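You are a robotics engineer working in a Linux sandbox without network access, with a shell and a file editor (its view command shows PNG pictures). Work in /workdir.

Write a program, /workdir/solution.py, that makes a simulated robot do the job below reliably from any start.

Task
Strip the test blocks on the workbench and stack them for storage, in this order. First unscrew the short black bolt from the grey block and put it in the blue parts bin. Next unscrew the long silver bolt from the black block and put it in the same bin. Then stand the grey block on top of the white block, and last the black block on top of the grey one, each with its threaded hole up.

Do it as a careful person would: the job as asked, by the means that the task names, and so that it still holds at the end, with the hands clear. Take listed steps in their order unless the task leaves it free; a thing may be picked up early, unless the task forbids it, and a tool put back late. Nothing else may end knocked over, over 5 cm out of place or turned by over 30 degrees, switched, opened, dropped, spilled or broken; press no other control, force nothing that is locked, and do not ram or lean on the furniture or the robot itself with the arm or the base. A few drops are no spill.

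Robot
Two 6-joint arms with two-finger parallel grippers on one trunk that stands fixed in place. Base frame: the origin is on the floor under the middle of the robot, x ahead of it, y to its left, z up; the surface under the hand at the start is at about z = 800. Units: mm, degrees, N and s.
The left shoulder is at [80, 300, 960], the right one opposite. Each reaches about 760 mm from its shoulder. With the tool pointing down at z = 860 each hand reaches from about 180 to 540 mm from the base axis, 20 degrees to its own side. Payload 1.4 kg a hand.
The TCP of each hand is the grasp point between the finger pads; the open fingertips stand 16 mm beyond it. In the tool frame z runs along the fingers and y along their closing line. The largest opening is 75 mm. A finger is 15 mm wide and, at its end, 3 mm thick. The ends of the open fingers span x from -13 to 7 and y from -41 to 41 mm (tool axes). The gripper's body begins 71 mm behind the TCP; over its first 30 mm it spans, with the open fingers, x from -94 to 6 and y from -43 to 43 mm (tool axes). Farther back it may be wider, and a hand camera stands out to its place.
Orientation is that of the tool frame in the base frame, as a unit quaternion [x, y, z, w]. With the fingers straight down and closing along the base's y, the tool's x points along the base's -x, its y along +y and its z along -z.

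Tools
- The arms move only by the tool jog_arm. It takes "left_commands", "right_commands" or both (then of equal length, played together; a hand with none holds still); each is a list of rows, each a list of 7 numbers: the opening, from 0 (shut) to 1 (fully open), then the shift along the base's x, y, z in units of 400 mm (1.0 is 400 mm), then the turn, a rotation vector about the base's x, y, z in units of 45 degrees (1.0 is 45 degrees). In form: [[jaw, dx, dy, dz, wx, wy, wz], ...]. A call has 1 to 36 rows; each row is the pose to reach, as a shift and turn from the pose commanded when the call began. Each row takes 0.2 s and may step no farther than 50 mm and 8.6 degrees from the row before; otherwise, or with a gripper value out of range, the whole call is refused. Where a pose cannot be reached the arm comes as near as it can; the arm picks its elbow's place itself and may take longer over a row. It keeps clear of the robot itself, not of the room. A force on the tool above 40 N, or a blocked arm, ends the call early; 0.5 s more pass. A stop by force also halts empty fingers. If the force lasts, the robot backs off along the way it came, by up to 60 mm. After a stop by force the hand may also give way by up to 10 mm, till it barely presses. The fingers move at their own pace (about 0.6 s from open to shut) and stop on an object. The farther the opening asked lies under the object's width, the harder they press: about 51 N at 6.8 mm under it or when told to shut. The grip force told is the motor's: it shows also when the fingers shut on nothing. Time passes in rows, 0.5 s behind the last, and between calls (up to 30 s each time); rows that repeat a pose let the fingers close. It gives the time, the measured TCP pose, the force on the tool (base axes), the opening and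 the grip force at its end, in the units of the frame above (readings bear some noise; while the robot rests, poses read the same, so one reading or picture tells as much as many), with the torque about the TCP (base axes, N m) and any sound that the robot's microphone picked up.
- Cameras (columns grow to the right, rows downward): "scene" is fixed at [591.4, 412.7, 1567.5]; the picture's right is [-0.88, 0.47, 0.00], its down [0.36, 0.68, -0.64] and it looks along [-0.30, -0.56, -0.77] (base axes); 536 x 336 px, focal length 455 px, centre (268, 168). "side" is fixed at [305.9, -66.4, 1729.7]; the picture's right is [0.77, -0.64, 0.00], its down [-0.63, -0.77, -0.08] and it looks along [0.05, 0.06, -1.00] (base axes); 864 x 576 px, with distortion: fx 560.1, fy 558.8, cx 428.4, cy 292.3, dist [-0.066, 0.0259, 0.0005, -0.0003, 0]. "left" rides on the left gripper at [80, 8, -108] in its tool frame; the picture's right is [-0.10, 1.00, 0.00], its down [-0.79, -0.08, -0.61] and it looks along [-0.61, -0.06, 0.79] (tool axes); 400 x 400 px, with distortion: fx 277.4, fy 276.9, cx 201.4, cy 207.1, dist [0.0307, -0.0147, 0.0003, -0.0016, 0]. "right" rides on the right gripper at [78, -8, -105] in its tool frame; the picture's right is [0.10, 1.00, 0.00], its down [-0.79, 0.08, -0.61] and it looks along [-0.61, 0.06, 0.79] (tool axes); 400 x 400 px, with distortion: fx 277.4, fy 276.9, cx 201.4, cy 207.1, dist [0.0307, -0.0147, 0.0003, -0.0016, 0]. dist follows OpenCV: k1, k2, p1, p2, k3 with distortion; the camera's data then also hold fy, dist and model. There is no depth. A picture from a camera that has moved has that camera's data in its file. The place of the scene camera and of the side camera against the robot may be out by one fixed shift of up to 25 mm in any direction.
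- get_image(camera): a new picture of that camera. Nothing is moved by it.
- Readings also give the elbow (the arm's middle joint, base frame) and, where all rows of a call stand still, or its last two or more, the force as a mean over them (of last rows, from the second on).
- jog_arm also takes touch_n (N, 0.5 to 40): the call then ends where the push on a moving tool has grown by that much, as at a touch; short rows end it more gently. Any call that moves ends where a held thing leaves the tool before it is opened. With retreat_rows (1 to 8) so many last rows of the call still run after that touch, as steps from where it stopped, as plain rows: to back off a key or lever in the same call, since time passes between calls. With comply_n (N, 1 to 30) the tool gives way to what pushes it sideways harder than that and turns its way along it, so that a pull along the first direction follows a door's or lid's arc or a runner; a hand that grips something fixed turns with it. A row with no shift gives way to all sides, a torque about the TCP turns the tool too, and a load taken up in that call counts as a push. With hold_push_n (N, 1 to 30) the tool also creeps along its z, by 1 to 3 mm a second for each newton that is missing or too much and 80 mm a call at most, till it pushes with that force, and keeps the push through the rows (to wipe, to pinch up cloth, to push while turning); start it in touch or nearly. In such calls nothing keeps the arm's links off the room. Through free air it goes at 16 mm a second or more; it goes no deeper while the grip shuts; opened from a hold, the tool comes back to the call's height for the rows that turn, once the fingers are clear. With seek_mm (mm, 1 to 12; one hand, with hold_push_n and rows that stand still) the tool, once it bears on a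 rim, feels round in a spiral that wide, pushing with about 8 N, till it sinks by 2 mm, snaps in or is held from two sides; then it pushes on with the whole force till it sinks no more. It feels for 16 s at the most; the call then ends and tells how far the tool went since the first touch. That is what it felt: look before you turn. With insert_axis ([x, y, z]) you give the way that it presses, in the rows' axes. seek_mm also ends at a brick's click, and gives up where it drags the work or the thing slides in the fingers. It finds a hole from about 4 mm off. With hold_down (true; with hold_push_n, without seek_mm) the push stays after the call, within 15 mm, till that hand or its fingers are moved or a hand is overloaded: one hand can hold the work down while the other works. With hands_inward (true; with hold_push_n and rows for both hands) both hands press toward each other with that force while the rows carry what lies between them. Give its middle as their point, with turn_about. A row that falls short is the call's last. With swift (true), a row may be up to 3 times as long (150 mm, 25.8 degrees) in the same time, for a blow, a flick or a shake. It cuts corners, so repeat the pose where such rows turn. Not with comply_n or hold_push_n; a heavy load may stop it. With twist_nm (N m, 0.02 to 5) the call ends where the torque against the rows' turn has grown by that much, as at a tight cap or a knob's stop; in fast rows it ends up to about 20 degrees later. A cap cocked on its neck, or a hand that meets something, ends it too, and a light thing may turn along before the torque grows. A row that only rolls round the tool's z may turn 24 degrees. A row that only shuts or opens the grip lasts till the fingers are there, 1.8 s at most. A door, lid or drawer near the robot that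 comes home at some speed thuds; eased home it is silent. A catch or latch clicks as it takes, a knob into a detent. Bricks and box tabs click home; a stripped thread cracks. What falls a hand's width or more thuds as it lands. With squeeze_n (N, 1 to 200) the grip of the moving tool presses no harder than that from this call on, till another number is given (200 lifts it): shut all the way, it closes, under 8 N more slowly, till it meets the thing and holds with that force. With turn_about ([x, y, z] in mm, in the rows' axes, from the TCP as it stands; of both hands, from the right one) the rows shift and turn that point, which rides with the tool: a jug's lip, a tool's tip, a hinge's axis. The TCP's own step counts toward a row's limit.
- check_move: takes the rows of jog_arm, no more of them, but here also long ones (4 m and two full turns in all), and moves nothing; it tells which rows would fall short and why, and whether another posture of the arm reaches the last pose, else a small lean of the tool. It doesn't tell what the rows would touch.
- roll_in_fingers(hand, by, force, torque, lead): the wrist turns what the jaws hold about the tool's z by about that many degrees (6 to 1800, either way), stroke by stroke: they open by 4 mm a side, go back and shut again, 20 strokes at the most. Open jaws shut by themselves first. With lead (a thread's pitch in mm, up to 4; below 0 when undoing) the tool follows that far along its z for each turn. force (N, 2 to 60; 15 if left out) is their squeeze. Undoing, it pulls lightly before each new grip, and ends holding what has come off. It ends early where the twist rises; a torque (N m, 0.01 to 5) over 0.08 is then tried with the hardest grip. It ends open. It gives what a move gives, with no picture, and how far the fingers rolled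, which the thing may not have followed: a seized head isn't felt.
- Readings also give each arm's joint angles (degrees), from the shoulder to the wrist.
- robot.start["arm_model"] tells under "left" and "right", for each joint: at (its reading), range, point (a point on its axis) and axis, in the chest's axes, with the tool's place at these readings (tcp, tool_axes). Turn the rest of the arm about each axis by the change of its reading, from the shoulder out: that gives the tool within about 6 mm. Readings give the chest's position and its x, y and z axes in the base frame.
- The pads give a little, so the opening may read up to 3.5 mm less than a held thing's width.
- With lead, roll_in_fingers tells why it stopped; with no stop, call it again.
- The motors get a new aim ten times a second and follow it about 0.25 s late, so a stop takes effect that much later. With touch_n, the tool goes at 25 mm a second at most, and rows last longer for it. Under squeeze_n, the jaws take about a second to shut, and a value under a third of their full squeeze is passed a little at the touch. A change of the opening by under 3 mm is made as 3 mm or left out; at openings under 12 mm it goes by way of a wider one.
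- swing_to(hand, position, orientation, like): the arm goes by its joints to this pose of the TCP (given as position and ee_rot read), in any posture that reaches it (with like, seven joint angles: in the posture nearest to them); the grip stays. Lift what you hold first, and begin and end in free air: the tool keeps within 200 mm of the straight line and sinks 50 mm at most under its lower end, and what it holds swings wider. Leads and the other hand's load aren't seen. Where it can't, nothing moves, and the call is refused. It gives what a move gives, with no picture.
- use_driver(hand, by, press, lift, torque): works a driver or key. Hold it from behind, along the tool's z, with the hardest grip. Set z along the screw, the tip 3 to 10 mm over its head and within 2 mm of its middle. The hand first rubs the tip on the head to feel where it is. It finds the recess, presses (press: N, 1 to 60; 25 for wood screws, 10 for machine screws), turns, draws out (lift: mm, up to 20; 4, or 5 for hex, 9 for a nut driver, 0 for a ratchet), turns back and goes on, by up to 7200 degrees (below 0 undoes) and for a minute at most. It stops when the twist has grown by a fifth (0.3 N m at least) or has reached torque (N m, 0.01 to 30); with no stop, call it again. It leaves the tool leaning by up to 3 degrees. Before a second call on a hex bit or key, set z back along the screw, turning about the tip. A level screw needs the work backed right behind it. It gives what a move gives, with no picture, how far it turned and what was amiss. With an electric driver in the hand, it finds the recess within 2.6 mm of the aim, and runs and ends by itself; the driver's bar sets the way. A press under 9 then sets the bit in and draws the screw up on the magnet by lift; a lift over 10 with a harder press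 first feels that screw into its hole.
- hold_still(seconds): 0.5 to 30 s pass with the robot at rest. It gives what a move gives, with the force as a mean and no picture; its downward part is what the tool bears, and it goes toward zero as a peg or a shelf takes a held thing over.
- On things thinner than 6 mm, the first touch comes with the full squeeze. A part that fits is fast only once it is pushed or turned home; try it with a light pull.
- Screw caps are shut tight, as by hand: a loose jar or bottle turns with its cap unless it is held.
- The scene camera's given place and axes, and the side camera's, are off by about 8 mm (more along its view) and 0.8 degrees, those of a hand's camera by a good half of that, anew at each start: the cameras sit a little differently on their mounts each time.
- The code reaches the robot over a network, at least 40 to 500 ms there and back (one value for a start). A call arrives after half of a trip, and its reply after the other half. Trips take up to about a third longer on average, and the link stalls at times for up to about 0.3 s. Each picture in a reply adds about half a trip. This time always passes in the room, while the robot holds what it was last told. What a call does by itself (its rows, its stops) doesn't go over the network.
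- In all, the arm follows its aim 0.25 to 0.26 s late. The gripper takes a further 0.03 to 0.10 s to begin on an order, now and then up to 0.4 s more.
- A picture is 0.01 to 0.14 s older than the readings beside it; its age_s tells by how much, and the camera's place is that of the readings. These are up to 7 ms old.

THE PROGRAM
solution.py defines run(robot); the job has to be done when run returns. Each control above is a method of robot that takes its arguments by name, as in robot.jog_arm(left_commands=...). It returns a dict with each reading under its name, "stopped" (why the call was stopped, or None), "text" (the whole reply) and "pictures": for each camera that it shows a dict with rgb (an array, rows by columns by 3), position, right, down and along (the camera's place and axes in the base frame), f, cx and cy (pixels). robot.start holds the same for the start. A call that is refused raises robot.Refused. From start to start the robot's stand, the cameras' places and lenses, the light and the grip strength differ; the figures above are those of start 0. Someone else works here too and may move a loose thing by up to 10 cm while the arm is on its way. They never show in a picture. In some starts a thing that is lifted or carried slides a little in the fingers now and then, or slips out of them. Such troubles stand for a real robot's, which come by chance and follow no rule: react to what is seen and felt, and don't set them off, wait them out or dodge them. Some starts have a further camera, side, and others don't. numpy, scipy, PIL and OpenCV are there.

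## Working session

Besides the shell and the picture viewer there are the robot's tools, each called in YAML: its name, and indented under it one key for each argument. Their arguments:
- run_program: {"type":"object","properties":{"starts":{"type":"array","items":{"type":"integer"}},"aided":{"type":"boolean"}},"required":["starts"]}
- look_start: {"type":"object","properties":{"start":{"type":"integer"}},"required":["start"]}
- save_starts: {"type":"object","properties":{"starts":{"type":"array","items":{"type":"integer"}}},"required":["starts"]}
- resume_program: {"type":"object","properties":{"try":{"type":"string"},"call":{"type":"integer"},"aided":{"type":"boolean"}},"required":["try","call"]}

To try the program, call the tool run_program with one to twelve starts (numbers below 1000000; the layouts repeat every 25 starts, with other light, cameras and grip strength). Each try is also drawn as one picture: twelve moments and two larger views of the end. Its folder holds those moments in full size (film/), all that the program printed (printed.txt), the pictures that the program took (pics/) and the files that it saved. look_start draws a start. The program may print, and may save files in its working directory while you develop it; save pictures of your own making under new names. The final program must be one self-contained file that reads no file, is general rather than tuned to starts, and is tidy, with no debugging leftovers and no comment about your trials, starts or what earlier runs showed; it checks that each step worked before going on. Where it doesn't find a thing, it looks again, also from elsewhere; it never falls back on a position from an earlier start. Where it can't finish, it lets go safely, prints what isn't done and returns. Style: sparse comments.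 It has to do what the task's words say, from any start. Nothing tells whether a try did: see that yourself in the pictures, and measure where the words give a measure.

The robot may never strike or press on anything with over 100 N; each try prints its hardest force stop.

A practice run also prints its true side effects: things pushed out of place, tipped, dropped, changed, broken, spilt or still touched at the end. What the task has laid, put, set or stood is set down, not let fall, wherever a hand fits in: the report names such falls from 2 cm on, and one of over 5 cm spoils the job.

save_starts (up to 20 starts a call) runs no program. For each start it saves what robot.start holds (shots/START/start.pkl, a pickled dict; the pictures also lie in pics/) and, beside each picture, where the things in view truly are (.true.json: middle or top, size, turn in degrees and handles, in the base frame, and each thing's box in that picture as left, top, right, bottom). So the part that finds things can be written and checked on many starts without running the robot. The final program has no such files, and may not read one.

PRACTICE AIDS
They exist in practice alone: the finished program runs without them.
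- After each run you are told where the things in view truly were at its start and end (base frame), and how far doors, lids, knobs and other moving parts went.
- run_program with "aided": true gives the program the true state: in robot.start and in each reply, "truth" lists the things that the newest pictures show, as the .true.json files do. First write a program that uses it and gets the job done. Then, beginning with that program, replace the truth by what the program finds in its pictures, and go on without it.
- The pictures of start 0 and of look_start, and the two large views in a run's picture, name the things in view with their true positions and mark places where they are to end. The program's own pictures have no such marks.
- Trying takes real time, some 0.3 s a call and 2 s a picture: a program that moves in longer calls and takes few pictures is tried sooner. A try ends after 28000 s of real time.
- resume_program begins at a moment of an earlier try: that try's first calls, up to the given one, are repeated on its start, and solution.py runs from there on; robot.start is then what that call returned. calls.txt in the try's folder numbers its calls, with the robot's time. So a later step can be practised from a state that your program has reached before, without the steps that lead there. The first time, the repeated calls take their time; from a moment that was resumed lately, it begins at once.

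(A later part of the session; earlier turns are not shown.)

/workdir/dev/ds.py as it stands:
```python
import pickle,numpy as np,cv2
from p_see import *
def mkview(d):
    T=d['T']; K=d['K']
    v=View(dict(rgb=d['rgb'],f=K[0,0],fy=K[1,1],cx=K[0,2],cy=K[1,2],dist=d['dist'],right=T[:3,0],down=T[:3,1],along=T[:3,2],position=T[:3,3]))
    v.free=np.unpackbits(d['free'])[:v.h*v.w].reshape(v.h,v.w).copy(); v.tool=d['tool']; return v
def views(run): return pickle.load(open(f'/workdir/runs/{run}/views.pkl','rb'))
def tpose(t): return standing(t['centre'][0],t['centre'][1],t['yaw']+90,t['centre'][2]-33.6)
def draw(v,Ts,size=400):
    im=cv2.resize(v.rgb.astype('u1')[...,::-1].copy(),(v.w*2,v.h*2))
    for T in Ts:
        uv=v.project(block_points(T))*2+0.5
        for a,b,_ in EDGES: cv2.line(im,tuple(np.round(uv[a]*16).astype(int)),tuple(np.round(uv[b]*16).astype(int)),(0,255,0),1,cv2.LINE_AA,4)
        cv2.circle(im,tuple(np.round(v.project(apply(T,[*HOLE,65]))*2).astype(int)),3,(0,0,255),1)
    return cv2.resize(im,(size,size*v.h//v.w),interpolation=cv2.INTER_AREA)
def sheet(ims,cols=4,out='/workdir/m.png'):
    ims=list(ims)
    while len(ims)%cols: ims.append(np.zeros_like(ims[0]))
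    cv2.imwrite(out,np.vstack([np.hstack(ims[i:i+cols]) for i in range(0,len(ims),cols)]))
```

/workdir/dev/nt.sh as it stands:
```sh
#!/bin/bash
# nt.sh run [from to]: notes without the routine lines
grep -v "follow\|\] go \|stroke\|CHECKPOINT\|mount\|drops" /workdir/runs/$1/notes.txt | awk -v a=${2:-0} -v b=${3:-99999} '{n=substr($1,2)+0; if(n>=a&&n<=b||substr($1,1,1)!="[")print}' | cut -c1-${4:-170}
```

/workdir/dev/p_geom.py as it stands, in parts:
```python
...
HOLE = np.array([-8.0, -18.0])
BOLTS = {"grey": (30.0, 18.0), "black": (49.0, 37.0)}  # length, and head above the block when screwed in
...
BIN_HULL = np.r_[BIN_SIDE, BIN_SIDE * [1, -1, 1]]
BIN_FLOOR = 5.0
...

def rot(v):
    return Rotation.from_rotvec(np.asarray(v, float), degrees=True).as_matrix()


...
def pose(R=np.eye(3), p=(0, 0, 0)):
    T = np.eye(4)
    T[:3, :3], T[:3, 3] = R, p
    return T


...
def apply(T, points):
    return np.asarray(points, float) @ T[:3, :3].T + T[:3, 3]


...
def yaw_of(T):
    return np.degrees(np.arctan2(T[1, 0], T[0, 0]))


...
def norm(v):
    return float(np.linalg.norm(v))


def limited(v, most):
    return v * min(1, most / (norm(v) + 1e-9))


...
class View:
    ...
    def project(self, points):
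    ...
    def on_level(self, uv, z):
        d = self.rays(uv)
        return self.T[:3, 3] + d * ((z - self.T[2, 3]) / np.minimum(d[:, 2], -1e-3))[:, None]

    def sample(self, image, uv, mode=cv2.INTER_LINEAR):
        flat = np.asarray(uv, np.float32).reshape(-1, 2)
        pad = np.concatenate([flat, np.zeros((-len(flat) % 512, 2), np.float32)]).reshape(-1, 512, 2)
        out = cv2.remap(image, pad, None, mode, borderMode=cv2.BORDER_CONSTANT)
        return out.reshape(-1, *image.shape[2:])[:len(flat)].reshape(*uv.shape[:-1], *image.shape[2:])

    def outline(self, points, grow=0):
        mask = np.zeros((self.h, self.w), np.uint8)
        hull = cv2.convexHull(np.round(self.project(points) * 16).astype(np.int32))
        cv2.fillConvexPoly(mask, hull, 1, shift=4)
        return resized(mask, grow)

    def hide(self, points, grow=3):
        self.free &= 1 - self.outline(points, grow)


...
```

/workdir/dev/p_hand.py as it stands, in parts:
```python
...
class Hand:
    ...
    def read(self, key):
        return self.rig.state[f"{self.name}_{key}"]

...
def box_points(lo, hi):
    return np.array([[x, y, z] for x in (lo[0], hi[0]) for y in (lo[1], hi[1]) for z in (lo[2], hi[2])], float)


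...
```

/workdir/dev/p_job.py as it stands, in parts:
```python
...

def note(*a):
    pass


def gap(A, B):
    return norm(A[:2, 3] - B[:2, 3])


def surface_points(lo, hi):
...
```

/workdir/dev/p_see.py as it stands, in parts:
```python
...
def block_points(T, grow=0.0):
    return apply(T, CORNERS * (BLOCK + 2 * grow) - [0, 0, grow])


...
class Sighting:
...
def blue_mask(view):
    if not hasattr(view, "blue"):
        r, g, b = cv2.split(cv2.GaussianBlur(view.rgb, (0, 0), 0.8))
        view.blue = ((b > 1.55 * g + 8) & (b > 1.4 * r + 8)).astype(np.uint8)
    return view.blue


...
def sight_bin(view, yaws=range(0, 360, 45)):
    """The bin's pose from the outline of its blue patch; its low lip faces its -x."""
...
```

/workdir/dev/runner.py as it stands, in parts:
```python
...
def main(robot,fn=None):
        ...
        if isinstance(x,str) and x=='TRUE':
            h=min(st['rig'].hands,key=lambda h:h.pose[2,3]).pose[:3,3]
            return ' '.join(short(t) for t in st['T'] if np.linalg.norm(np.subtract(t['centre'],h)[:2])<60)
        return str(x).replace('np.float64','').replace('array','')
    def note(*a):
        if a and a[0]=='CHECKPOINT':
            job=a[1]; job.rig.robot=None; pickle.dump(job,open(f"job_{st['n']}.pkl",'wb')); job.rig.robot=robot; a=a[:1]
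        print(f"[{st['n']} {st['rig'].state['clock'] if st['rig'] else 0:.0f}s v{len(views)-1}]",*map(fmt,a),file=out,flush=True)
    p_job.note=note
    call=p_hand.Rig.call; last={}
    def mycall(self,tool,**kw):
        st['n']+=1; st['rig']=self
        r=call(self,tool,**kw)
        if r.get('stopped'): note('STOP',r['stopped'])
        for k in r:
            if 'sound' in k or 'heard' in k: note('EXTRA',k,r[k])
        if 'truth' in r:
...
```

View /workdir/runs/016_start5/film.png

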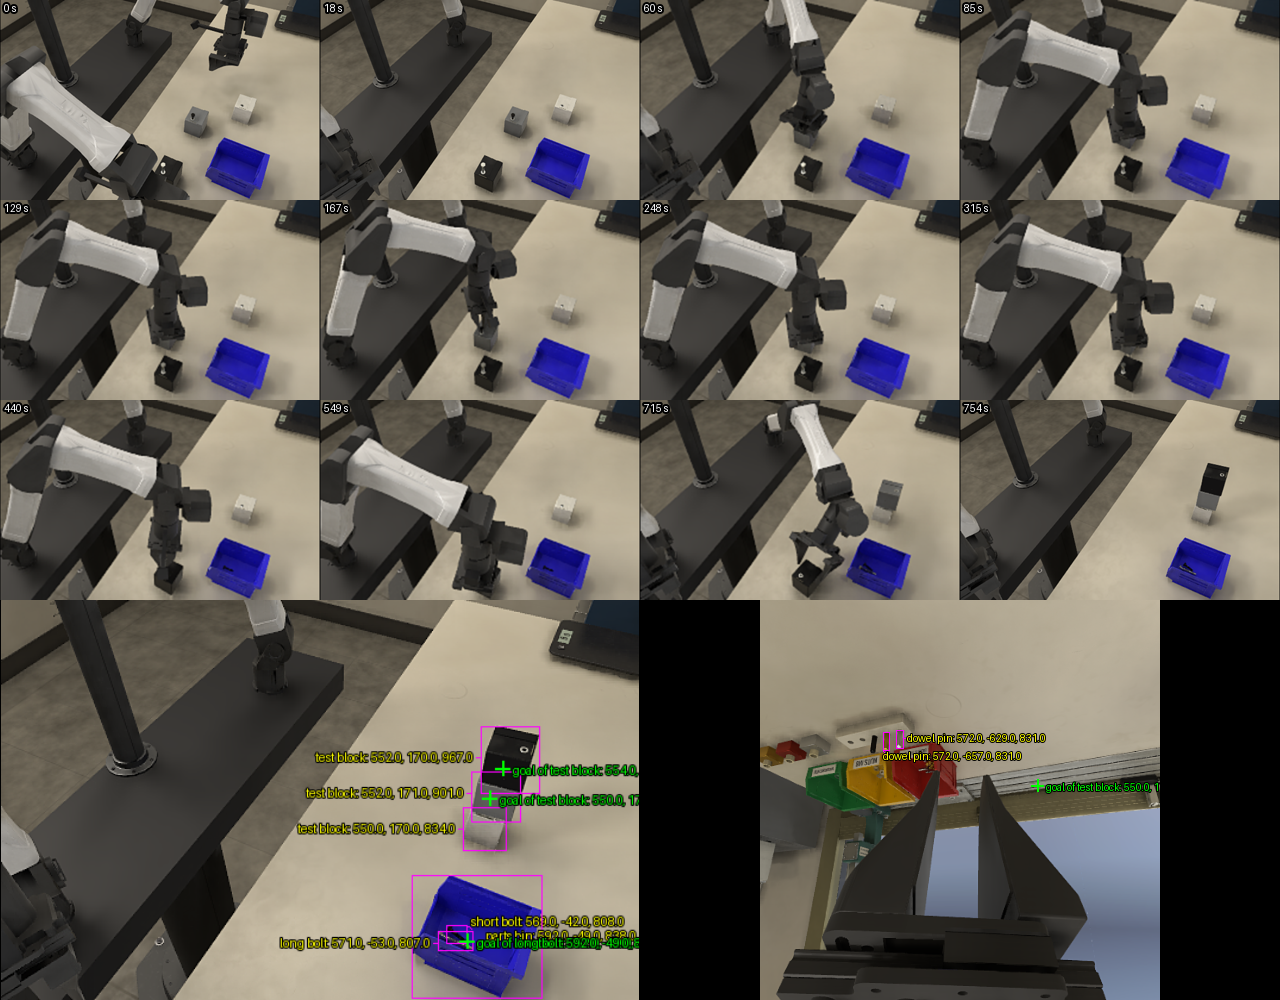

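```bash
cd /workdir && grep -h "release" runs/013_start*/notes.txt runs/016_start*/notes.txt runs/011_start3/notes.txt | cut -c1-150; dev/nt.sh 016_start6 0 999 150 | grep -v "spot\|track\|TRUTH" | head -50
cat > dev/t16.py <<'EOF'
from ds import *
import re,sys
ims=[]
for run in ['013_start2','013_start4','016_start5','016_start6']:
    V=views(run)
    for l in open(f'/workdir/runs/{run}/notes.txt'):
        m=re.match(r'\[\d+ \d+s v(\d+)\] release',l)
        if m:
            d=V[int(m[1])+1]; v=mkview(d)
            b=[t for t in d['truth'] if t['name'].startswith('parts')][0]
            uv=v.project(np.array([*b['centre'][:2],805.]))
            im=cv2.getRectSubPix(d['rgb'][...,::-1].copy(),(160,160),tuple(map(float,uv)))
            ims.append(cv2.resize(im,(320,320),interpolation=cv2.INTER_CUBIC))
sheet(ims)
EOF
cd dev && python t16.py
```

```text
[177 356s v35] release True short[600,-46,817]y146t33 parts[591,-49,838]y-90t0
[313 652s v68] release False short[589,-46,808]y-105t84 parts[591,-50,838]y-90t0 long[581,-45,841]y-78t30
[266 570s v56] release True short[602,-102,817]y144t33 parts[591,-99,838]y-90t0
[404 896s v84] release True short[595,-101,807]y-170t84 parts[591,-100,838]y-90t0 long[561,-101,827]y148t22
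[180 356s v37] release True short[583,-49,817]y145t33 parts[590,-50,838]y-90t0
[316 643s v66] release True short[572,-47,808]y-84t85 parts[592,-49,838]y-90t0 long[580,-52,825]y145t33
[217 475s v47] release True short[551,-99,818]y-32t21 parts[540,-100,838]y-90t0
[349 791s v75] release True short[539,-97,807]y-7t84 parts[540,-100,838]y-90t0 long[552,-100,827]y148t22
[15 22s v3] elect white 0.29[517 122 800]y-0 0.15[508 105 800]y-1
[15 22s v3] elect grey 0.46[405 -21 800]y2 0.49[382   4 800]y-3 0.15[393  -1 800]y0 0.22[388 -16 800]y0
[15 22s v3] elect black 0.42[ 408 -219  800]y2 0.31[ 372 -197  800]y-3 0.22[ 393 -198  800]y1 0.29[ 391 -214  800]y-1
[15 22s v3] elect bin 0.21[ 565 -115  800]y2 0.42[ 535 -103  800]y-3 0.23[541 -98 800]y-1 0.18[ 556 -102  800]y-2
[105 287s v25] pull 8 [0.5 1.8 9.8] 0.96 0.74 [0.6 3.2] 10.40 [3.3, 2.4, -1.1] test[434,-39,842]y-73t4 short[432,-54,890]y98t4
[112 300s v26] TROUBLE the grey block has crept out of reach test[434,-39,834]y-72t0 short[433,-57,880]y97t0
[124 320s v28] elect white 0.30[517 122 800]y-0 0.16[509 105 800]y-1
[124 320s v28] elect grey 0.42[435 -37 800]y16 0.12[452 -43 800]y19 0.25[444 -54 800]y19
[124 320s v28] elect black 0.43[ 408 -220  800]y2 0.31[ 372 -197  800]y-3 0.22[ 393 -198  800]y1 0.29[ 390 -214  800]y-1 0.01[ 424 -203  800]y93 0.01[
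[124 320s v28] elect bin 0.12[ 586 -127  800]y-1 0.33[ 537 -103  800]y-3 0.20[542 -98 800]y-2 0.16[558 -97 800]y-2
[126 337s v29] shift grey right 30.32 [395. -75. 800.] 15.80 24.28 61.70
[145 360s v32] pick grey 61.70 61.90 test[434,-38,834]y-72t0 short[433,-57,880]y97t0
[148 362s v33] held [-0.8  0.1 -0.4] [-0.6 -0.5 -0.6] s 0.73 0.62 test[433,-39,862]y-72t1 short[432,-58,908]y97t1
[150 365s v34] held [ 0.2 -0.1 -0.1] [0.3 0.1 0.3] s 0.82 0.62 test[395,-74,866]y-72t0 short[393,-93,912]y97t0
[182 415s v40] pull 8 [0.  0.6 6.1] 0.24 0.67 [1.7 1.8] 9.80 [0.0, -0.2, -5.0] test[399,-86,839]y-73t3 short[398,-103,887]y-84t3
[198 444s v44] pull 8 [1.8 1.1 9.5] 9.37 0.81 [ 0.6 -0.2] 9.80 [3.8, 2.9, -0.3] test[402,-88,834]y-75t0 short[403,-102,891]y94t2
[201 447s v45] pull 20 [ 0.7 -0.  21.4] 21.10 0.81 [ 0.6 -0.1] 9.80 [3.3, 2.0, -2.5] test[402,-88,834]y-75t0 short[401,-103,903]y94t2
[202 449s v45] drop [ 9.7  0.  35.2] 20.00 0
[204 456s v46] bin [535.4 -99.2 802.6] -3.53 [ 0.5 -0.1] 0.89 0.94
[207 460s v47] bin [536.6 -98.1 802.1] -3.44 [ 0.6 -1.3] 0.86 0.88
[217 475s v47] release True short[551,-99,818]y-32t21 parts[540,-100,838]y-90t0
[311 731s v68] pull 8 [-0.6  1.   7. ] 0.16 0.80 [2.6 2. ] 10.40 [-2.8, -0.7, -6.1] test[384,-210,839]y-104t3 long[375,-223,896]y78t3
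[328 760s v72] pull 8 [1.2 1.  9.3] 9.84 0.76 [1.1 0.7] 10.40 [1.8, -0.1, -1.1] test[389,-205,834]y-108t0 long[377,-216,899]y-101t0
[331 763s v73] pull 20 [ 1.4 -0.6 20.6] 20.28 0.77 [ 1.  -0.3] 10.40 [-0.5, -1.0, -3.3] test[389,-205,834]y-108t0 long[377,-217,910]y-101t0
[332 765s v73] drop [ 3.2  0.  53. ] 20.00 0
[334 770s v74] bin [536.2 -95.1 803. ] -3.34 [-0.4 -1.1] 0.89 0.86
[338 775s v75] bin [536.6 -98.3 802.9] -3.34 [ 0.6 -0.9] 0.85 0.90
[349 791s v75] release True short[539,-97,807]y-7t84 parts[540,-100,838]y-90t0 long[552,-100,827]y148t22
[357 807s v78] stack plan 43.18 left 25.00 55.70 91.24
[377 832s v81] pick grey 55.70 55.70 test[404,-88,834]y-75t0
[381 836s v82] held [ 1.8 -1.2 -1. ] [-0.3 -0.4 -0.5] s 0.75 0.65 test[405,-89,862]y-75t0
[386 846s v83] held [-0.  -0.3  0.6] [0.4 0.5 0.4] s 0.82 0.66 test[489,117,946]y-1t1 test[500,120,834]y-90t0
[390 850s v84] held [ 0.2 -0.1 -0.2] [ 0.2 -0.   0.3] s 0.80 0.66 test[504,118,912]y0t0 test[500,120,834]y-90t0
[401 866s v85] stacked test[502,121,901]y1t4 test[500,120,834]y-90t0
[405 872s v87] stack plan 39.40 left 50.00 61.70 3.12
[423 895s v90] pick black 61.70 61.90 test[388,-206,834]y-108t0
[427 899s v91] held [ 1.5 -0.  -0.9] [ 0.1 -0.2  0.1] s 0.91 0.75 test[388,-209,866]y-108t1
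[432 909s v92] held [-0.3  0.2 -0.1] [-0.4 -0.5 -0.5] s 0.86 0.75 test[502,121,901]y1t4 test[473,117,1000]y-88t5 test[500,120,834]y-90t0
[435 913s v93] held [ 0.3 -0.4  0.1] [0.7 0.5 0.8] s 0.84 0.75 test[502,121,901]y1t4 test[499,116,983]y-89t4 test[500,120,834]y-90t0
[446 930s v94] stacked 
[447 934s v94] real time 791.28
```

View /workdir/m.png

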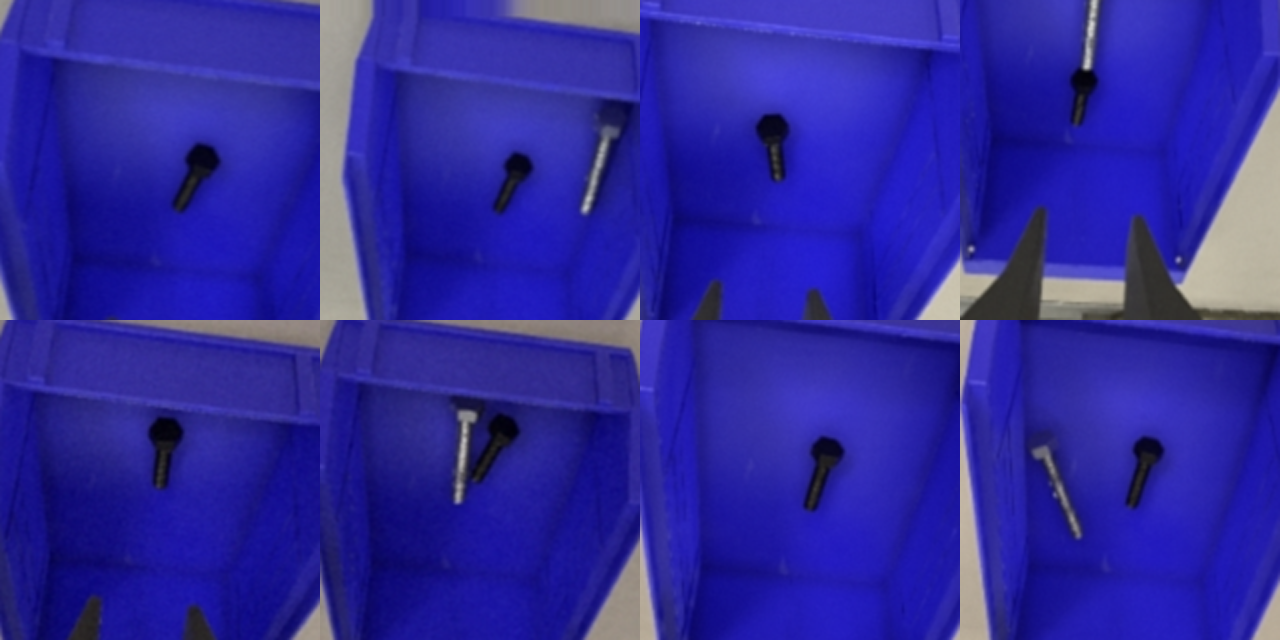

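```bash
cd /workdir/dev && cat >> p_see.py <<'EOF'


def bolts_in_bin(view, B):
    """The bolts that show on the bin's floor, each named by its block."""
    floor = apply(B, box_points([-58, -44, BIN_FLOOR], [52, 44, BIN_FLOOR]))
    inside = view.outline(floor) & view.outline(apply(B, BIN_HULL), -5) & view.free & (1 - blue_mask(view))
    pixel = (norm(view.T[:3, 3] - B[:3, 3]) / view.K[0, 0]) ** 2
    tone = view.rgb[..., 1] / np.median(view.rgb[..., 2][view.outline(floor) > 0])
    areas = {"grey": (inside & (tone < 0.2)).sum() * pixel, "black": (inside & (tone > 0.45)).sum() * pixel}
    return areas


def sight_bolts(view, name, z=TABLE, reach=170):
    """Places where the bolt of this block seems to lie on a surface at height z; a pose's x runs along the bolt."""
    centre = view.on_level([view.w / 2, view.h * 0.4], z)[0]
    centre = centre + limited((view.T[:3, 3] - centre) * [1, 1, 0], 40)
    side = np.arange(-reach, reach + 1.0)
    grid = np.stack([*np.meshgrid(centre[0] + side, centre[1] + side), np.full((len(side),) * 2, z + 4)], -1)
    uv = view.project(grid)
    tone = np.log(view.smooth + 0.15)
    rough = np.abs(tone - cv2.GaussianBlur(tone, (0, 0), 1.5)).mean(2, keepdims=True)
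    plan = view.sample(np.concatenate([tone, 3 * rough], 2), uv)
    free = view.sample(view.free, uv, cv2.INTER_NEAREST).astype(np.float32)
    half = BOLTS[name][0] / 2
    x, y = np.meshgrid(*[np.arange(-half // 1 - 16, -(-half // 1) + 17)] * 2)
    best, best_yaw = np.zeros((2, *free.shape))
    for yaw in range(0, 180, 10):
        c, s = np.cos(np.radians(yaw)), np.sin(np.radians(yaw))
        a, b = x * c + y * s, y * c - x * s
        body = [(np.abs(a - k * 0.6 * half) < 0.3 * half) & (np.abs(b) < 2.5) for k in (-1, 0, 1)]
        around = [(np.abs(a) < half) & (np.abs(b - k * 11) < 2.5) for k in (-1, 1)]
        around += [(np.abs(a - k * (half + 9)) < 3) & (np.abs(b) < 6) for k in (-1, 1)]
        kernels = [(k / k.sum()).astype(np.float32) for k in body + around]
        means = np.array([cv2.filter2D(plan, -1, k) for k in kernels])
        ground = np.median(means[3:], 0)
        off = np.linalg.norm(means - ground, axis=-1)
        score = off[:3].min(0) - 2 * np.sort(off[3:], 0)[2]
        score *= cv2.filter2D(free, -1, sum(kernels) / len(kernels)) > 0.97
        best, best_yaw = np.maximum(score, best), np.where(score > best, yaw, best_yaw)
    peaks = np.argwhere((best == ndimage.maximum_filter(best, 31)) & (best > 0.08))
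    found = [Sighting(pose(rot([0, 0, best_yaw[i, j]]), grid[i, j]), best[i, j], 1.0) for i, j in peaks]
    return sorted(found, key=lambda s: -s.score)
EOF
cat > t17.py <<'EOF'
from ds import *
import re,sys,time
np.set_printoptions(suppress=True,precision=1)
for run in ['013_start2','013_start4','016_start5','016_start6']:
    V=views(run)
    for l in open(f'/workdir/runs/{run}/notes.txt'):
        m=re.match(r'\[\d+ \d+s v(\d+)\] release',l)
        if m:
            for k in (-1,0,1):
                d=V[int(m[1])+k]; v=mkview(d); B=sight_bin(v,[0]).T
                print(run,k,{a:int(b) for a,b in bolts_in_bin(v,B).items()},end=' | ')
            print()
for run,name in (('014_start2','grey'),('015_start2','black')):
    for d in views(run):
        v=mkview(d); t0=time.time()
        f=sight_bolts(v,name)
        print(run,[(np.round(t['centre']).tolist(),round(t['yaw'])) for t in d['truth'] if t['name'][:4]==('shor' if name=='grey' else 'long')],[(s.T[:2,3].round().tolist(),round(yaw_of(s.T)),round(float(s.score),2)) for s in f[:4]],round(time.time()-t0,1))
EOF
python t17.py
```

```text
013_start2 -1 {'grey': 0, 'black': 0} | 013_start2 0 {'grey': 0, 'black': 0} | 013_start2 1 {'grey': 32, 'black': 0} | 
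013_start2 -1 {'grey': 39, 'black': 0} | 013_start2 0 {'grey': 29, 'black': 0} | 013_start2 1 {'grey': 29, 'black': 190} | 
013_start4 -1 {'grey': 0, 'black': 0} | 013_start4 0 {'grey': 0, 'black': 0} | 013_start4 1 {'grey': 25, 'black': 0} | 
013_start4 -1 {'grey': 9, 'black': 0} | 013_start4 0 {'grey': 13, 'black': 149} | 013_start4 1 {'grey': 37, 'black': 229} | 
016_start5 -1 {'grey': 0, 'black': 0} | 016_start5 0 {'grey': 0, 'black': 0} | 016_start5 1 {'grey': 63, 'black': 0} | 
016_start5 -1 {'grey': 62, 'black': 0} | 016_start5 0 {'grey': 70, 'black': 0} | 016_start5 1 {'grey': 86, 'black': 216} | 
016_start6 -1 {'grey': 0, 'black': 0} | 016_start6 0 {'grey': 0, 'black': 0} | 016_start6 1 {'grey': 53, 'black': 0} | 
016_start6 -1 {'grey': 76, 'black': 0} | 016_start6 0 {'grey': 51, 'black': 0} | 016_start6 1 {'grey': 57, 'black': 149} | 
014_start2 [([445.0, -14.0, 805.0], -103)] [([449.0, -4.0], 80, 2.23), ([491.0, -127.0], 120, 1.26), ([635.0, 66.0], 0, 0.96), ([539.0, -84.0], 150, 0.85)] 4.9
014_start2 [([445.0, -14.0, 805.0], -103)] [([452.0, -1.0], 80, 2.01), ([494.0, -126.0], 110, 1.29), ([542.0, -79.0], 140, 0.92), ([567.0, 22.0], 60, 0.66)] 5.1
014_start2 [([445.0, -14.0, 805.0], -103)] [([454.0, 5.0], 80, 1.91), ([499.0, -115.0], 90, 1.71), ([550.0, -76.0], 150, 1.01), ([570.0, 29.0], 60, 0.7)] 5.0
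014_start2 [([445.0, -14.0, 805.0], -103)] [([444.0, -23.0], 80, 2.39), ([641.0, -202.0], 0, 1.33), ([409.0, -139.0], 60, 1.15), ([563.0, -135.0], 110, 0.5)] 4.8
014_start2 [([445.0, -14.0, 805.0], -103)] [([445.0, -26.0], 80, 2.33), ([410.0, -141.0], 50, 1.08), ([533.0, -22.0], 50, 0.99), ([452.0, -141.0], 150, 0.78)] 4.9
014_start2 [([445.0, -14.0, 805.0], -103)] [([445.0, -28.0], 80, 2.1), ([480.0, -270.0], 170, 1.69), ([439.0, -267.0], 150, 1.54), ([536.0, -21.0], 40, 1.03)] 4.8
015_start2 [([475.0, -117.0, 804.0], -77)] [([635.0, 66.0], 0, 1.39), ([541.0, 13.0], 60, 0.9), ([544.0, -82.0], 160, 0.71), ([574.0, 28.0], 50, 0.61)] 2.6
015_start2 [([475.0, -117.0, 804.0], -77)] [([544.0, 16.0], 60, 0.91), ([485.0, -161.0], 90, 0.75), ([559.0, -79.0], 160, 0.72), ([575.0, 29.0], 50, 0.61)] 2.7
015_start2 [([475.0, -117.0, 804.0], -77)] [([549.0, 20.0], 60, 0.93), ([565.0, -75.0], 160, 0.82), ([480.0, -101.0], 90, 0.65), ([579.0, 32.0], 50, 0.57)] 2.7
015_start2 [([475.0, -117.0, 804.0], -77)] [([644.0, -200.0], 0, 1.95), ([566.0, -130.0], 110, 0.82), ([402.0, -167.0], 50, 0.73), ([533.0, -111.0], 110, 0.54)] 2.8
015_start2 [([475.0, -117.0, 804.0], -77)] [([432.0, -163.0], 160, 1.39), ([567.0, -136.0], 120, 0.9), ([542.0, -17.0], 30, 0.88), ([449.0, -171.0], 140, 0.81)] 2.7
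015_start2 [([475.0, -117.0, 804.0], -77)] [([490.0, -242.0], 100, 1.26), ([433.0, -166.0], 160, 1.2), ([395.0, -296.0], 0, 0.93), ([554.0, -19.0], 20, 0.88)] 2.7
```

```bash
cd /workdir/dev && cat > t18.py <<'EOF'
from ds import *
ims=[]
for run,nm in (('014_start2','shor'),('015_start2','long')):
    for d in views(run):
        v=mkview(d)
        t=[t for t in d['truth'] if t['name'][:4]==nm][0]
        uv=v.project(np.array(t['centre'],float))
        im=cv2.getRectSubPix((d['rgb'][...,::-1]*(0.6+0.4*v.free[...,None])).astype('u1'),(110,110),tuple(map(float,uv)))
        ims.append(cv2.resize(im,(220,220),interpolation=cv2.INTER_CUBIC))
sheet(ims,6)
EOF
python t18.py
```

```text
(no output)
```

View /workdir/m.png

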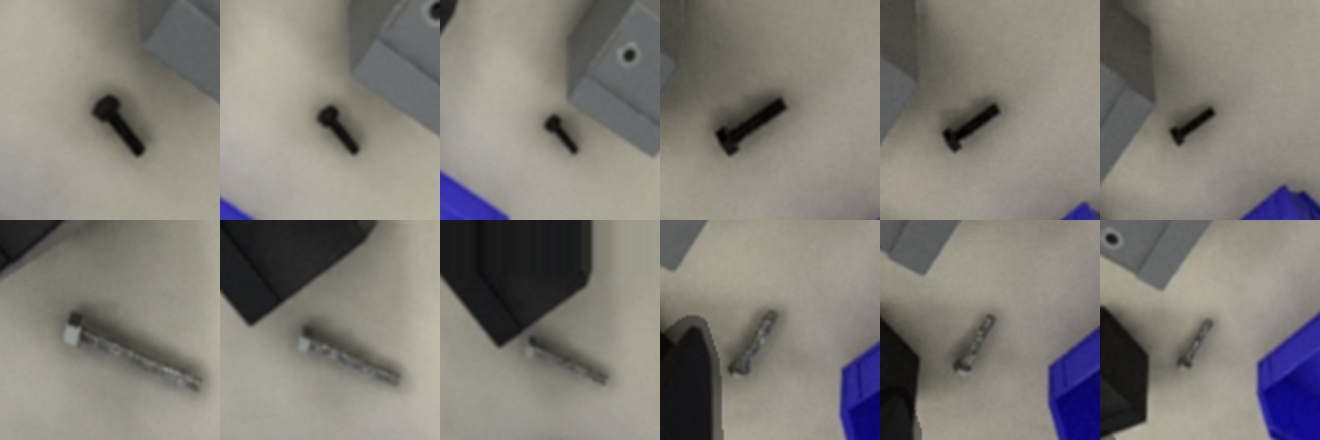

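```bash
cd /workdir/dev && python - <<'EOF'
s=open('p_see.py').read()
i=s.index('def bolts_in_bin')
s=s[:i]+'''def bolts_in_bin(view, B):
    """The bolts that show on the bin's floor, each named by its block."""
    floor = view.outline(apply(B, box_points([-58, -44, BIN_FLOOR], [52, 44, BIN_FLOOR])))
    floor &= view.outline(apply(B, BIN_HULL), -5) & view.free
    blue = floor & blue_mask(view)
    if not blue.any():
        return []
    _, green, tone = cv2.split(view.rgb / np.median(view.rgb[blue > 0, 2]))
    pixel = (norm(view.T[:3, 3] - B[:3, 3]) / view.K[0, 0]) ** 2
    shows = {"grey": floor & (tone < 0.3), "black": floor & (1 - blue) & (green > 0.45)}
    note("areas", {name: int(mask.sum() * pixel) for name, mask in shows.items()})
    return [name for name, mask in shows.items() if mask.sum() * pixel > 50]


def sight_bolts(view, name, centre, reach):
    """Places near centre where the bolt of this block seems to lie; a pose's x runs along the bolt."""
    half = int(BOLTS[name][0] / 2)
    side = np.arange(-reach - half - 14, reach + half + 14.5)
    grid = centre + np.stack([*np.meshgrid(side, side), np.zeros((len(side),) * 2)], -1)
    uv = view.project(grid)
    tone = np.log(view.smooth.mean(2) + 0.15)
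    rough = np.abs(tone - cv2.GaussianBlur(tone, (0, 0), 1.5))
    plan = view.sample(np.dstack([tone, 4 * rough]), uv)
    free = view.sample(view.free, uv, cv2.INTER_NEAREST).astype(np.float32)
    x, y = np.meshgrid(*[np.arange(-half - 13, half + 14)] * 2)
    best, best_yaw = np.zeros((2, *free.shape))
    for yaw in range(0, 180, 10):
        c, s = np.cos(np.radians(yaw)), np.sin(np.radians(yaw))
        a, b = x * c + y * s, y * c - x * s
        body = [(np.abs(a - k * 0.62 * half) < 0.31 * half) & (np.abs(b) < 2.5) for k in (-1, 0, 1)]
        around = [(np.abs(a) < half) & (np.abs(b - k * 10) < 2) for k in (-1, 1)]
        around += [(np.abs(a - k * (half + 8)) < 3) & (np.abs(b) < 5) for k in (-1, 1)]
        kernels = [(k / k.sum()).astype(np.float32) for k in body + around]
        means = np.array([cv2.filter2D(plan, -1, k) for k in kernels])
        off = np.linalg.norm(means - np.median(means[3:], 0), axis=-1)
        score = off[:3].min(0) - np.sort(off[3:], 0)[2]
        score *= cv2.filter2D(free, -1, sum(kernels) / len(kernels)) > 0.8
        best, best_yaw = np.maximum(score, best), np.where(score > best, yaw, best_yaw)
    peaks = np.argwhere((best == ndimage.maximum_filter(best, 25)) & (best > 0.1))
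    found = [Sighting(pose(rot([0, 0, best_yaw[i, j]]), grid[i, j]), best[i, j], 1.0) for i, j in peaks]
    return sorted((s for s in found if norm(s.T[:3, 3] - centre) < 1.4 * reach), key=lambda s: -s.score)
'''
open('p_see.py','w').write(s)
s=open('p_geom.py').read()
if 'def note' not in s:
    s=s.replace('def rot(v):','def note(*a):\n    NOTE[0](*a)\n\n\nNOTE = [lambda *a: None]\n\n\ndef rot(v):',1)
    open('p_geom.py','w').write(s)
s=open('p_job.py').read()
s=s.replace('def note(*a):\n    pass\n\n\n','')
open('p_job.py','w').write(s)
s=open('runner.py').read()
s=s.replace('p_job.note=note','p_job.NOTE[0]=note')
open('runner.py','w').write(s)
EOF
cat > t17.py <<'EOF'
from ds import *
import re,sys,time
np.set_printoptions(suppress=True,precision=1)
NOTE[0]=lambda *a: print(a[1],end=' ')
for run in ['013_start2','013_start4','016_start5','016_start6']:
    V=views(run)
    for l in open(f'/workdir/runs/{run}/notes.txt'):
        m=re.match(r'\[\d+ \d+s v(\d+)\] release',l)
        if m:
            for k in (-1,0,1):
                d=V[int(m[1])+k]; v=mkview(d); B=sight_bin(v,[0]).T
                bolts_in_bin(v,B)
            print()
for run,name in (('014_start2','grey'),('015_start2','black')):
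    for d in views(run):
        v=mkview(d); t0=time.time()
        c=np.array([450,-60,804.])
        f=sight_bolts(v,name,c,170); t1=time.time()-t0
        B=sight_bin(v); 
        if B: v.hide(apply(B.T,BIN_HULL),2)
        for t in d['truth']:
            if t['name'][:4]=='test': v.hide(np.r_[block_points(tpose(t),4),[apply(tpose(t),[*HOLE,100])]],0)
        f=[s for s in f if v.sample(v.free,v.project(apply(s.T,[[-8,0,0],[0,0,0],[8,0,0]])),cv2.INTER_NEAREST).all()]
        print(run,[(np.round(t['centre']).tolist(),round(t['yaw'])) for t in d['truth'] if t['name'][:4]==('shor' if name=='grey' else 'long')],[(s.T[:2,3].round().tolist(),round(yaw_of(s.T)),round(float(s.score),2)) for s in f[:4]],round(t1,1))
EOF
python t17.py
```

```text
{'grey': 0, 'black': 0} {'grey': 0, 'black': 0} {'grey': 176, 'black': 0} 
{'grey': 175, 'black': 0} {'grey': 178, 'black': 0} {'grey': 166, 'black': 190} 
{'grey': 0, 'black': 0} {'grey': 0, 'black': 0} {'grey': 152, 'black': 0} 
{'grey': 106, 'black': 0} {'grey': 127, 'black': 144} {'grey': 128, 'black': 229} 
{'grey': 0, 'black': 0} {'grey': 0, 'black': 0} {'grey': 198, 'black': 0} 
{'grey': 230, 'black': 0} {'grey': 231, 'black': 0} {'grey': 261, 'black': 216} 
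{'grey': 0, 'black': 0} {'grey': 0, 'black': 0} {'grey': 182, 'black': 0} 
{'grey': 203, 'black': 0} {'grey': 189, 'black': 0} {'grey': 188, 'black': 149} 
014_start2 [([445.0, -14.0, 805.0], -103)] [([449.0, -4.0], 80, 1.29), ([414.0, -86.0], 160, 0.1)] 3.1
014_start2 [([445.0, -14.0, 805.0], -103)] [([451.0, -1.0], 80, 1.25), ([428.0, 24.0], 130, 0.14)] 2.9
014_start2 [([445.0, -14.0, 805.0], -103)] [([454.0, 6.0], 80, 1.27), ([493.0, -99.0], 160, 0.7), ([410.0, 59.0], 170, 0.24), ([434.0, 34.0], 120, 0.16)] 2.8
014_start2 [([445.0, -14.0, 805.0], -103)] [([444.0, -23.0], 80, 1.42)] 2.8
014_start2 [([445.0, -14.0, 805.0], -103)] [([445.0, -26.0], 80, 1.47), ([541.0, 124.0], 0, 0.18), ([555.0, 124.0], 0, 0.18)] 2.9
014_start2 [([445.0, -14.0, 805.0], -103)] [([444.0, -29.0], 80, 1.39), ([419.0, -259.0], 90, 0.36), ([538.0, 122.0], 0, 0.17), ([511.0, 113.0], 10, 0.11)] 2.8
015_start2 [([475.0, -117.0, 804.0], -77)] [([475.0, -153.0], 160, 0.73), ([478.0, -112.0], 110, 0.32), ([408.0, -89.0], 130, 0.13)] 3.8
015_start2 [([475.0, -117.0, 804.0], -77)] [([480.0, -110.0], 100, 0.28), ([404.0, -89.0], 140, 0.11)] 3.9
015_start2 [([475.0, -117.0, 804.0], -77)] [([474.0, -132.0], 0, 0.43), ([477.0, -93.0], 130, 0.15), ([408.0, 55.0], 170, 0.15), ([415.0, -84.0], 140, 0.11)] 3.8
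015_start2 [([475.0, -117.0, 804.0], -77)] [([477.0, -135.0], 120, 0.26), ([511.0, -111.0], 10, 0.11), ([492.0, -112.0], 20, 0.1)] 3.6
015_start2 [([475.0, -117.0, 804.0], -77)] [([475.0, -137.0], 100, 0.26), ([547.0, 125.0], 0, 0.18), ([511.0, -110.0], 10, 0.11)] 3.6
015_start2 [([475.0, -117.0, 804.0], -77)] [([396.0, -268.0], 90, 0.63), ([478.0, -141.0], 120, 0.29), ([543.0, 122.0], 0, 0.15), ([502.0, 105.0], 20, 0.1)] 3.5
```

```bash
cd /workdir/dev && python - <<'EOF'
s=open('p_see.py').read()
s=s.replace('''    plan = view.sample(np.dstack([tone, 4 * rough]), uv)
    free = view.sample(view.free, uv, cv2.INTER_NEAREST).astype(np.float32)
''','''    tint = np.log((view.smooth[..., 0] + 0.15) / (view.smooth[..., 2] + 0.15))
    plan = view.sample(np.dstack([tone, 5 * rough, 1.5 * tint]), uv)
    free = view.sample(view.free, uv, cv2.INTER_NEAREST).astype(np.float32)
    near = (free > 0) & (np.linalg.norm(grid - centre, axis=-1) < reach + 5)
    if not near.any():
        return []
    surface = np.percentile(plan[near, 0], 60)
''')
s=s.replace('''        off = np.linalg.norm(means - np.median(means[3:], 0), axis=-1)
        score = off[:3].min(0) - np.sort(off[3:], 0)[2]
''','''        ground = np.median(means[3:], 0)
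        off = np.linalg.norm(means - ground, axis=-1)
        score = (off[:3].min(0) - np.sort(off[3:], 0)[2]) * (np.abs(ground[..., 0] - surface) < 0.45)
''')
open('p_see.py','w').write(s)
EOF
python t17.py | tail -12
```

```text
014_start2 [([445.0, -14.0, 805.0], -103)] [([449.0, -4.0], 80, 1.31)] 4.0
014_start2 [([445.0, -14.0, 805.0], -103)] [([452.0, -1.0], 80, 1.29)] 3.8
014_start2 [([445.0, -14.0, 805.0], -103)] [([453.0, 5.0], 80, 1.36), ([491.0, -99.0], 160, 0.71), ([410.0, 59.0], 170, 0.25), ([435.0, 36.0], 120, 0.12)] 3.8
014_start2 [([445.0, -14.0, 805.0], -103)] [([444.0, -23.0], 80, 1.45), ([499.0, 100.0], 10, 0.1)] 3.8
014_start2 [([445.0, -14.0, 805.0], -103)] [([445.0, -26.0], 80, 1.54), ([542.0, 124.0], 0, 0.15), ([338.0, -76.0], 120, 0.11)] 4.1
014_start2 [([445.0, -14.0, 805.0], -103)] [([444.0, -29.0], 80, 1.49), ([538.0, 122.0], 0, 0.17), ([416.0, -259.0], 90, 0.14)] 4.1
015_start2 [([475.0, -117.0, 804.0], -77)] [([475.0, -153.0], 160, 0.72), ([479.0, -111.0], 110, 0.34), ([357.0, 62.0], 0, 0.17)] 5.2
015_start2 [([475.0, -117.0, 804.0], -77)] [([480.0, -110.0], 100, 0.28)] 4.5
015_start2 [([475.0, -117.0, 804.0], -77)] [([474.0, -132.0], 0, 0.41), ([494.0, -130.0], 130, 0.3), ([408.0, 55.0], 170, 0.16), ([484.0, -95.0], 110, 0.15)] 5.0
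015_start2 [([475.0, -117.0, 804.0], -77)] [([476.0, -138.0], 100, 0.28), ([494.0, 99.0], 20, 0.1), ([508.0, -109.0], 10, 0.1)] 5.0
015_start2 [([475.0, -117.0, 804.0], -77)] [([475.0, -137.0], 100, 0.28), ([546.0, 125.0], 0, 0.18), ([335.0, -79.0], 120, 0.11)] 4.9
015_start2 [([475.0, -117.0, 804.0], -77)] [([478.0, -149.0], 100, 0.31), ([543.0, 122.0], 0, 0.15)] 4.9
```

```bash
cd /workdir/dev && cat > t18.py <<'EOF'
from ds import *
ims=[]
V=views('015_start2')
for i,ps in ((0,[(475,-153),(479,-111)]),(2,[(474,-132),(494,-130)]),(5,[(478,-149)])):
    v=mkview(V[i]); im=(V[i]['rgb'][...,::-1]*(0.6+0.4*v.free[...,None])).astype('u1').copy()
    for p in ps: cv2.circle(im,tuple(v.project(np.array([*p,804.])).round().astype(int).tolist()),14,(0,0,255),1)
    ims.append(im)
sheet(ims,3)
EOF
python t18.py
```

```text
(no output)
```

View /workdir/m.png

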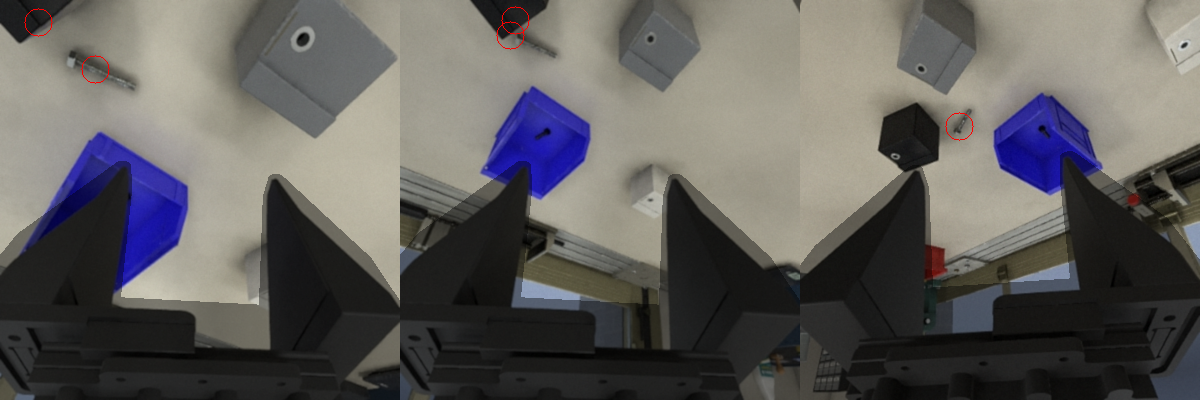

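```bash
cd /workdir && grep "stroke\|follow" runs/016_start6/notes.txt | head -44 | cut -c1-150
```

```text
[24 47s v7] follow grey [ 0.4 -0.1 -0.4] 0.06 [ 1.3 -0.6] s 0.76 0.87
[25 50s v7] stroke 0 [-0.5  0.5  0.4] 11.20 18.00 -3.42 test[380,0,834]y-90t0 short[372,-18,870]y-90t0
[28 62s v8] follow grey [ 1.2 -0.7  0.2] 0.63 [ 1.  -0.9] s 0.74 0.85
[30 64s v9] follow grey [0.2 0.3 0.2] 0.04 [ 1.1 -1. ] s 0.74 0.88
[32 68s v9] stroke 1 [-0.7  1.2 -1.6] 10.10 18.64 -2.74 test[380,-1,834]y-89t0 short[373,-18,871]y102t0
[35 79s v10] follow grey [ 6.7 -5.7 -0.9] 7.56 [ 1.6 -1.4] s 0.68 0.89
[37 81s v11] follow grey [0.5 0.8 1.3] -0.19 [ 1.3 -0.9] s 0.77 0.96
[39 86s v11] stroke 2 [ 2.4  1.4 -1.3] 10.10 19.25 4.63 test[385,-5,834]y-82t0 short[380,-23,872]y-77t0
[42 97s v12] follow grey [ 3.   1.9 -1.2] 0.85 [ 1.4 -1.5] s 0.63 0.93
[44 102s v12] stroke 3 [-1.3  3.7  2.4] 10.10 19.89 5.48 test[388,-2,834]y-82t0 short[383,-20,872]y102t0
[47 113s v13] follow grey [ 3.2 -3.7 -0.2] 2.65 [ 2.1 -1.2] s 0.61 0.86
[49 117s v13] stroke 4 [-5.  2. -0.] 10.40 20.52 8.13 test[391,-5,834]y-79t0 short[387,-24,873]y-80t0
[52 129s v14] follow grey [ 4.  -2.9 -0.1] -1.62 [ 2.2 -1.2] s 0.60 0.89
[54 133s v14] stroke 5 [-4.7  1.8  0.8] 10.40 21.16 6.50 test[395,-8,834]y-81t0 short[390,-26,873]y100t0
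[57 144s v15] follow grey [ 3.8 -2.9 -0.3] 1.34 [ 2.5 -1. ] s 0.59 0.86
[59 148s v15] stroke 6 [-5.1  2.9 -0.8] 10.40 21.79 7.84 test[399,-10,834]y-79t0 short[395,-29,874]y-80t0
[62 160s v16] follow grey [ 5.3 -2.8 -0.1] 1.39 [ 2.4 -1.2] s 0.56 0.90
[64 164s v16] stroke 7 [-5.7  2.4  0.6] 10.40 22.43 9.23 test[404,-13,834]y-78t0 short[400,-32,875]y100t0
[67 176s v17] follow grey [ 5.5 -4.6  0.7] 1.81 [ 1.8 -1.2] s 0.55 0.90
[69 181s v17] stroke 8 [-4.5  0.7 -0.3] 10.40 23.06 11.04 test[408,-18,834]y-76t0 short[405,-37,875]y-82t0
[72 192s v18] follow grey [ 2.1 -4.  -0.2] 0.88 [ 2.  -1.2] s 0.54 0.90
[74 198s v18] stroke 9 [-4.3  0.6  0.3] 10.40 23.70 11.92 test[410,-22,834]y-75t0 short[407,-41,876]y97t0
[77 209s v19] follow grey [ 5.2 -1.9 -0.3] 0.30 [ 2.  -1.6] s 0.56 0.90
[79 214s v19] stroke 10 [-5.4  3.7  0.1] 10.40 24.33 12.22 test[415,-24,834]y-75t0 short[412,-43,877]y-83t0
[82 225s v20] follow grey [ 3.9 -3.2  0.4] 1.14 [ 1.2 -1.4] s 0.59 0.88
[84 229s v20] stroke 11 [-4.4  0.6 -1.1] 10.40 24.97 13.36 test[418,-27,834]y-73t0 short[416,-46,877]y97t0
[87 241s v21] follow grey [ 4.7 -3.1 -0.1] 0.85 [ 1.6 -1.4] s 0.57 0.90
[89 245s v21] stroke 12 [-4.2  3.7  0.3] 10.40 25.61 14.21 test[422,-30,834]y-73t0 short[420,-49,878]y-85t0
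[92 257s v22] follow grey [ 3.9 -2.2  0.1] -0.70 [ 1.1 -1.3] s 0.63 0.88
[94 261s v22] stroke 13 [-4.3  1.6 -0.5] 10.40 26.25 13.51 test[427,-33,834]y-73t0 short[424,-52,878]y95t0
[97 272s v23] follow grey [ 3.8 -1.9 -0.1] -0.20 [ 1.4 -1.3] s 0.58 0.90
[99 276s v23] stroke 14 [-4.3  3.4 -0.1] 10.40 26.89 13.32 test[429,-35,834]y-75t0 short[427,-54,879]y-86t0
[111 298s v26] follow grey [ 4.2 -4.3 -0. ] 1.75 [ 1.2 -1.6] s 0.64 0.88
[173 400s v38] follow grey [-0.7  0.9  0.3] -0.58 [ 1.2 -1.6] s 0.60 0.88
[176 405s v38] stroke 0 [ 0.1 -0.2 -2.7] 9.80 27.52 15.24 test[395,-80,834]y-72t0 short[394,-98,880]y92t0
[188 426s v41] follow grey [ 4.5 -8.3 -1.8] -2.65 [ 2.4 -1.5] s 0.58 0.88
[190 428s v42] follow grey [1.3 0.8 1.8] 0.38 [ 1.  -1.5] s 0.55 0.89
[192 434s v42] stroke 1 [ 1.1 -1.3 -0.8] 9.80 28.17 12.97 test[401,-86,834]y-74t0 short[399,-105,880]y-88t0
[234 500s v52] follow black [-0.1 -0.3 -0.2] -0.07 [ 0.7 -0.8] s 0.88 0.92
[235 503s v52] stroke 0 [-0.6 -0.3 -1.5] 10.90 37.00 -3.22 test[379,-201,834]y-94t0 long[371,-218,880]y-94t0
[238 514s v53] follow black [-0.3 -5.4  0. ] -0.68 [ 0.9 -0.4] s 0.82 0.92
[240 518s v53] stroke 1 [-5.6 -0.8 -0.7] 10.40 37.64 -3.90 test[381,-204,834]y-91t0 long[373,-222,880]y75t0
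[243 530s v54] follow black [ 2.9 -3.1 -0. ] -0.04 [ 0.8 -0.6] s 0.86 0.92
[245 534s v54] stroke 2 [-2.2  1.3 -0.3] 10.40 38.28 -3.94 test[383,-207,834]y-91t0 long[375,-225,881]y-106t0
```

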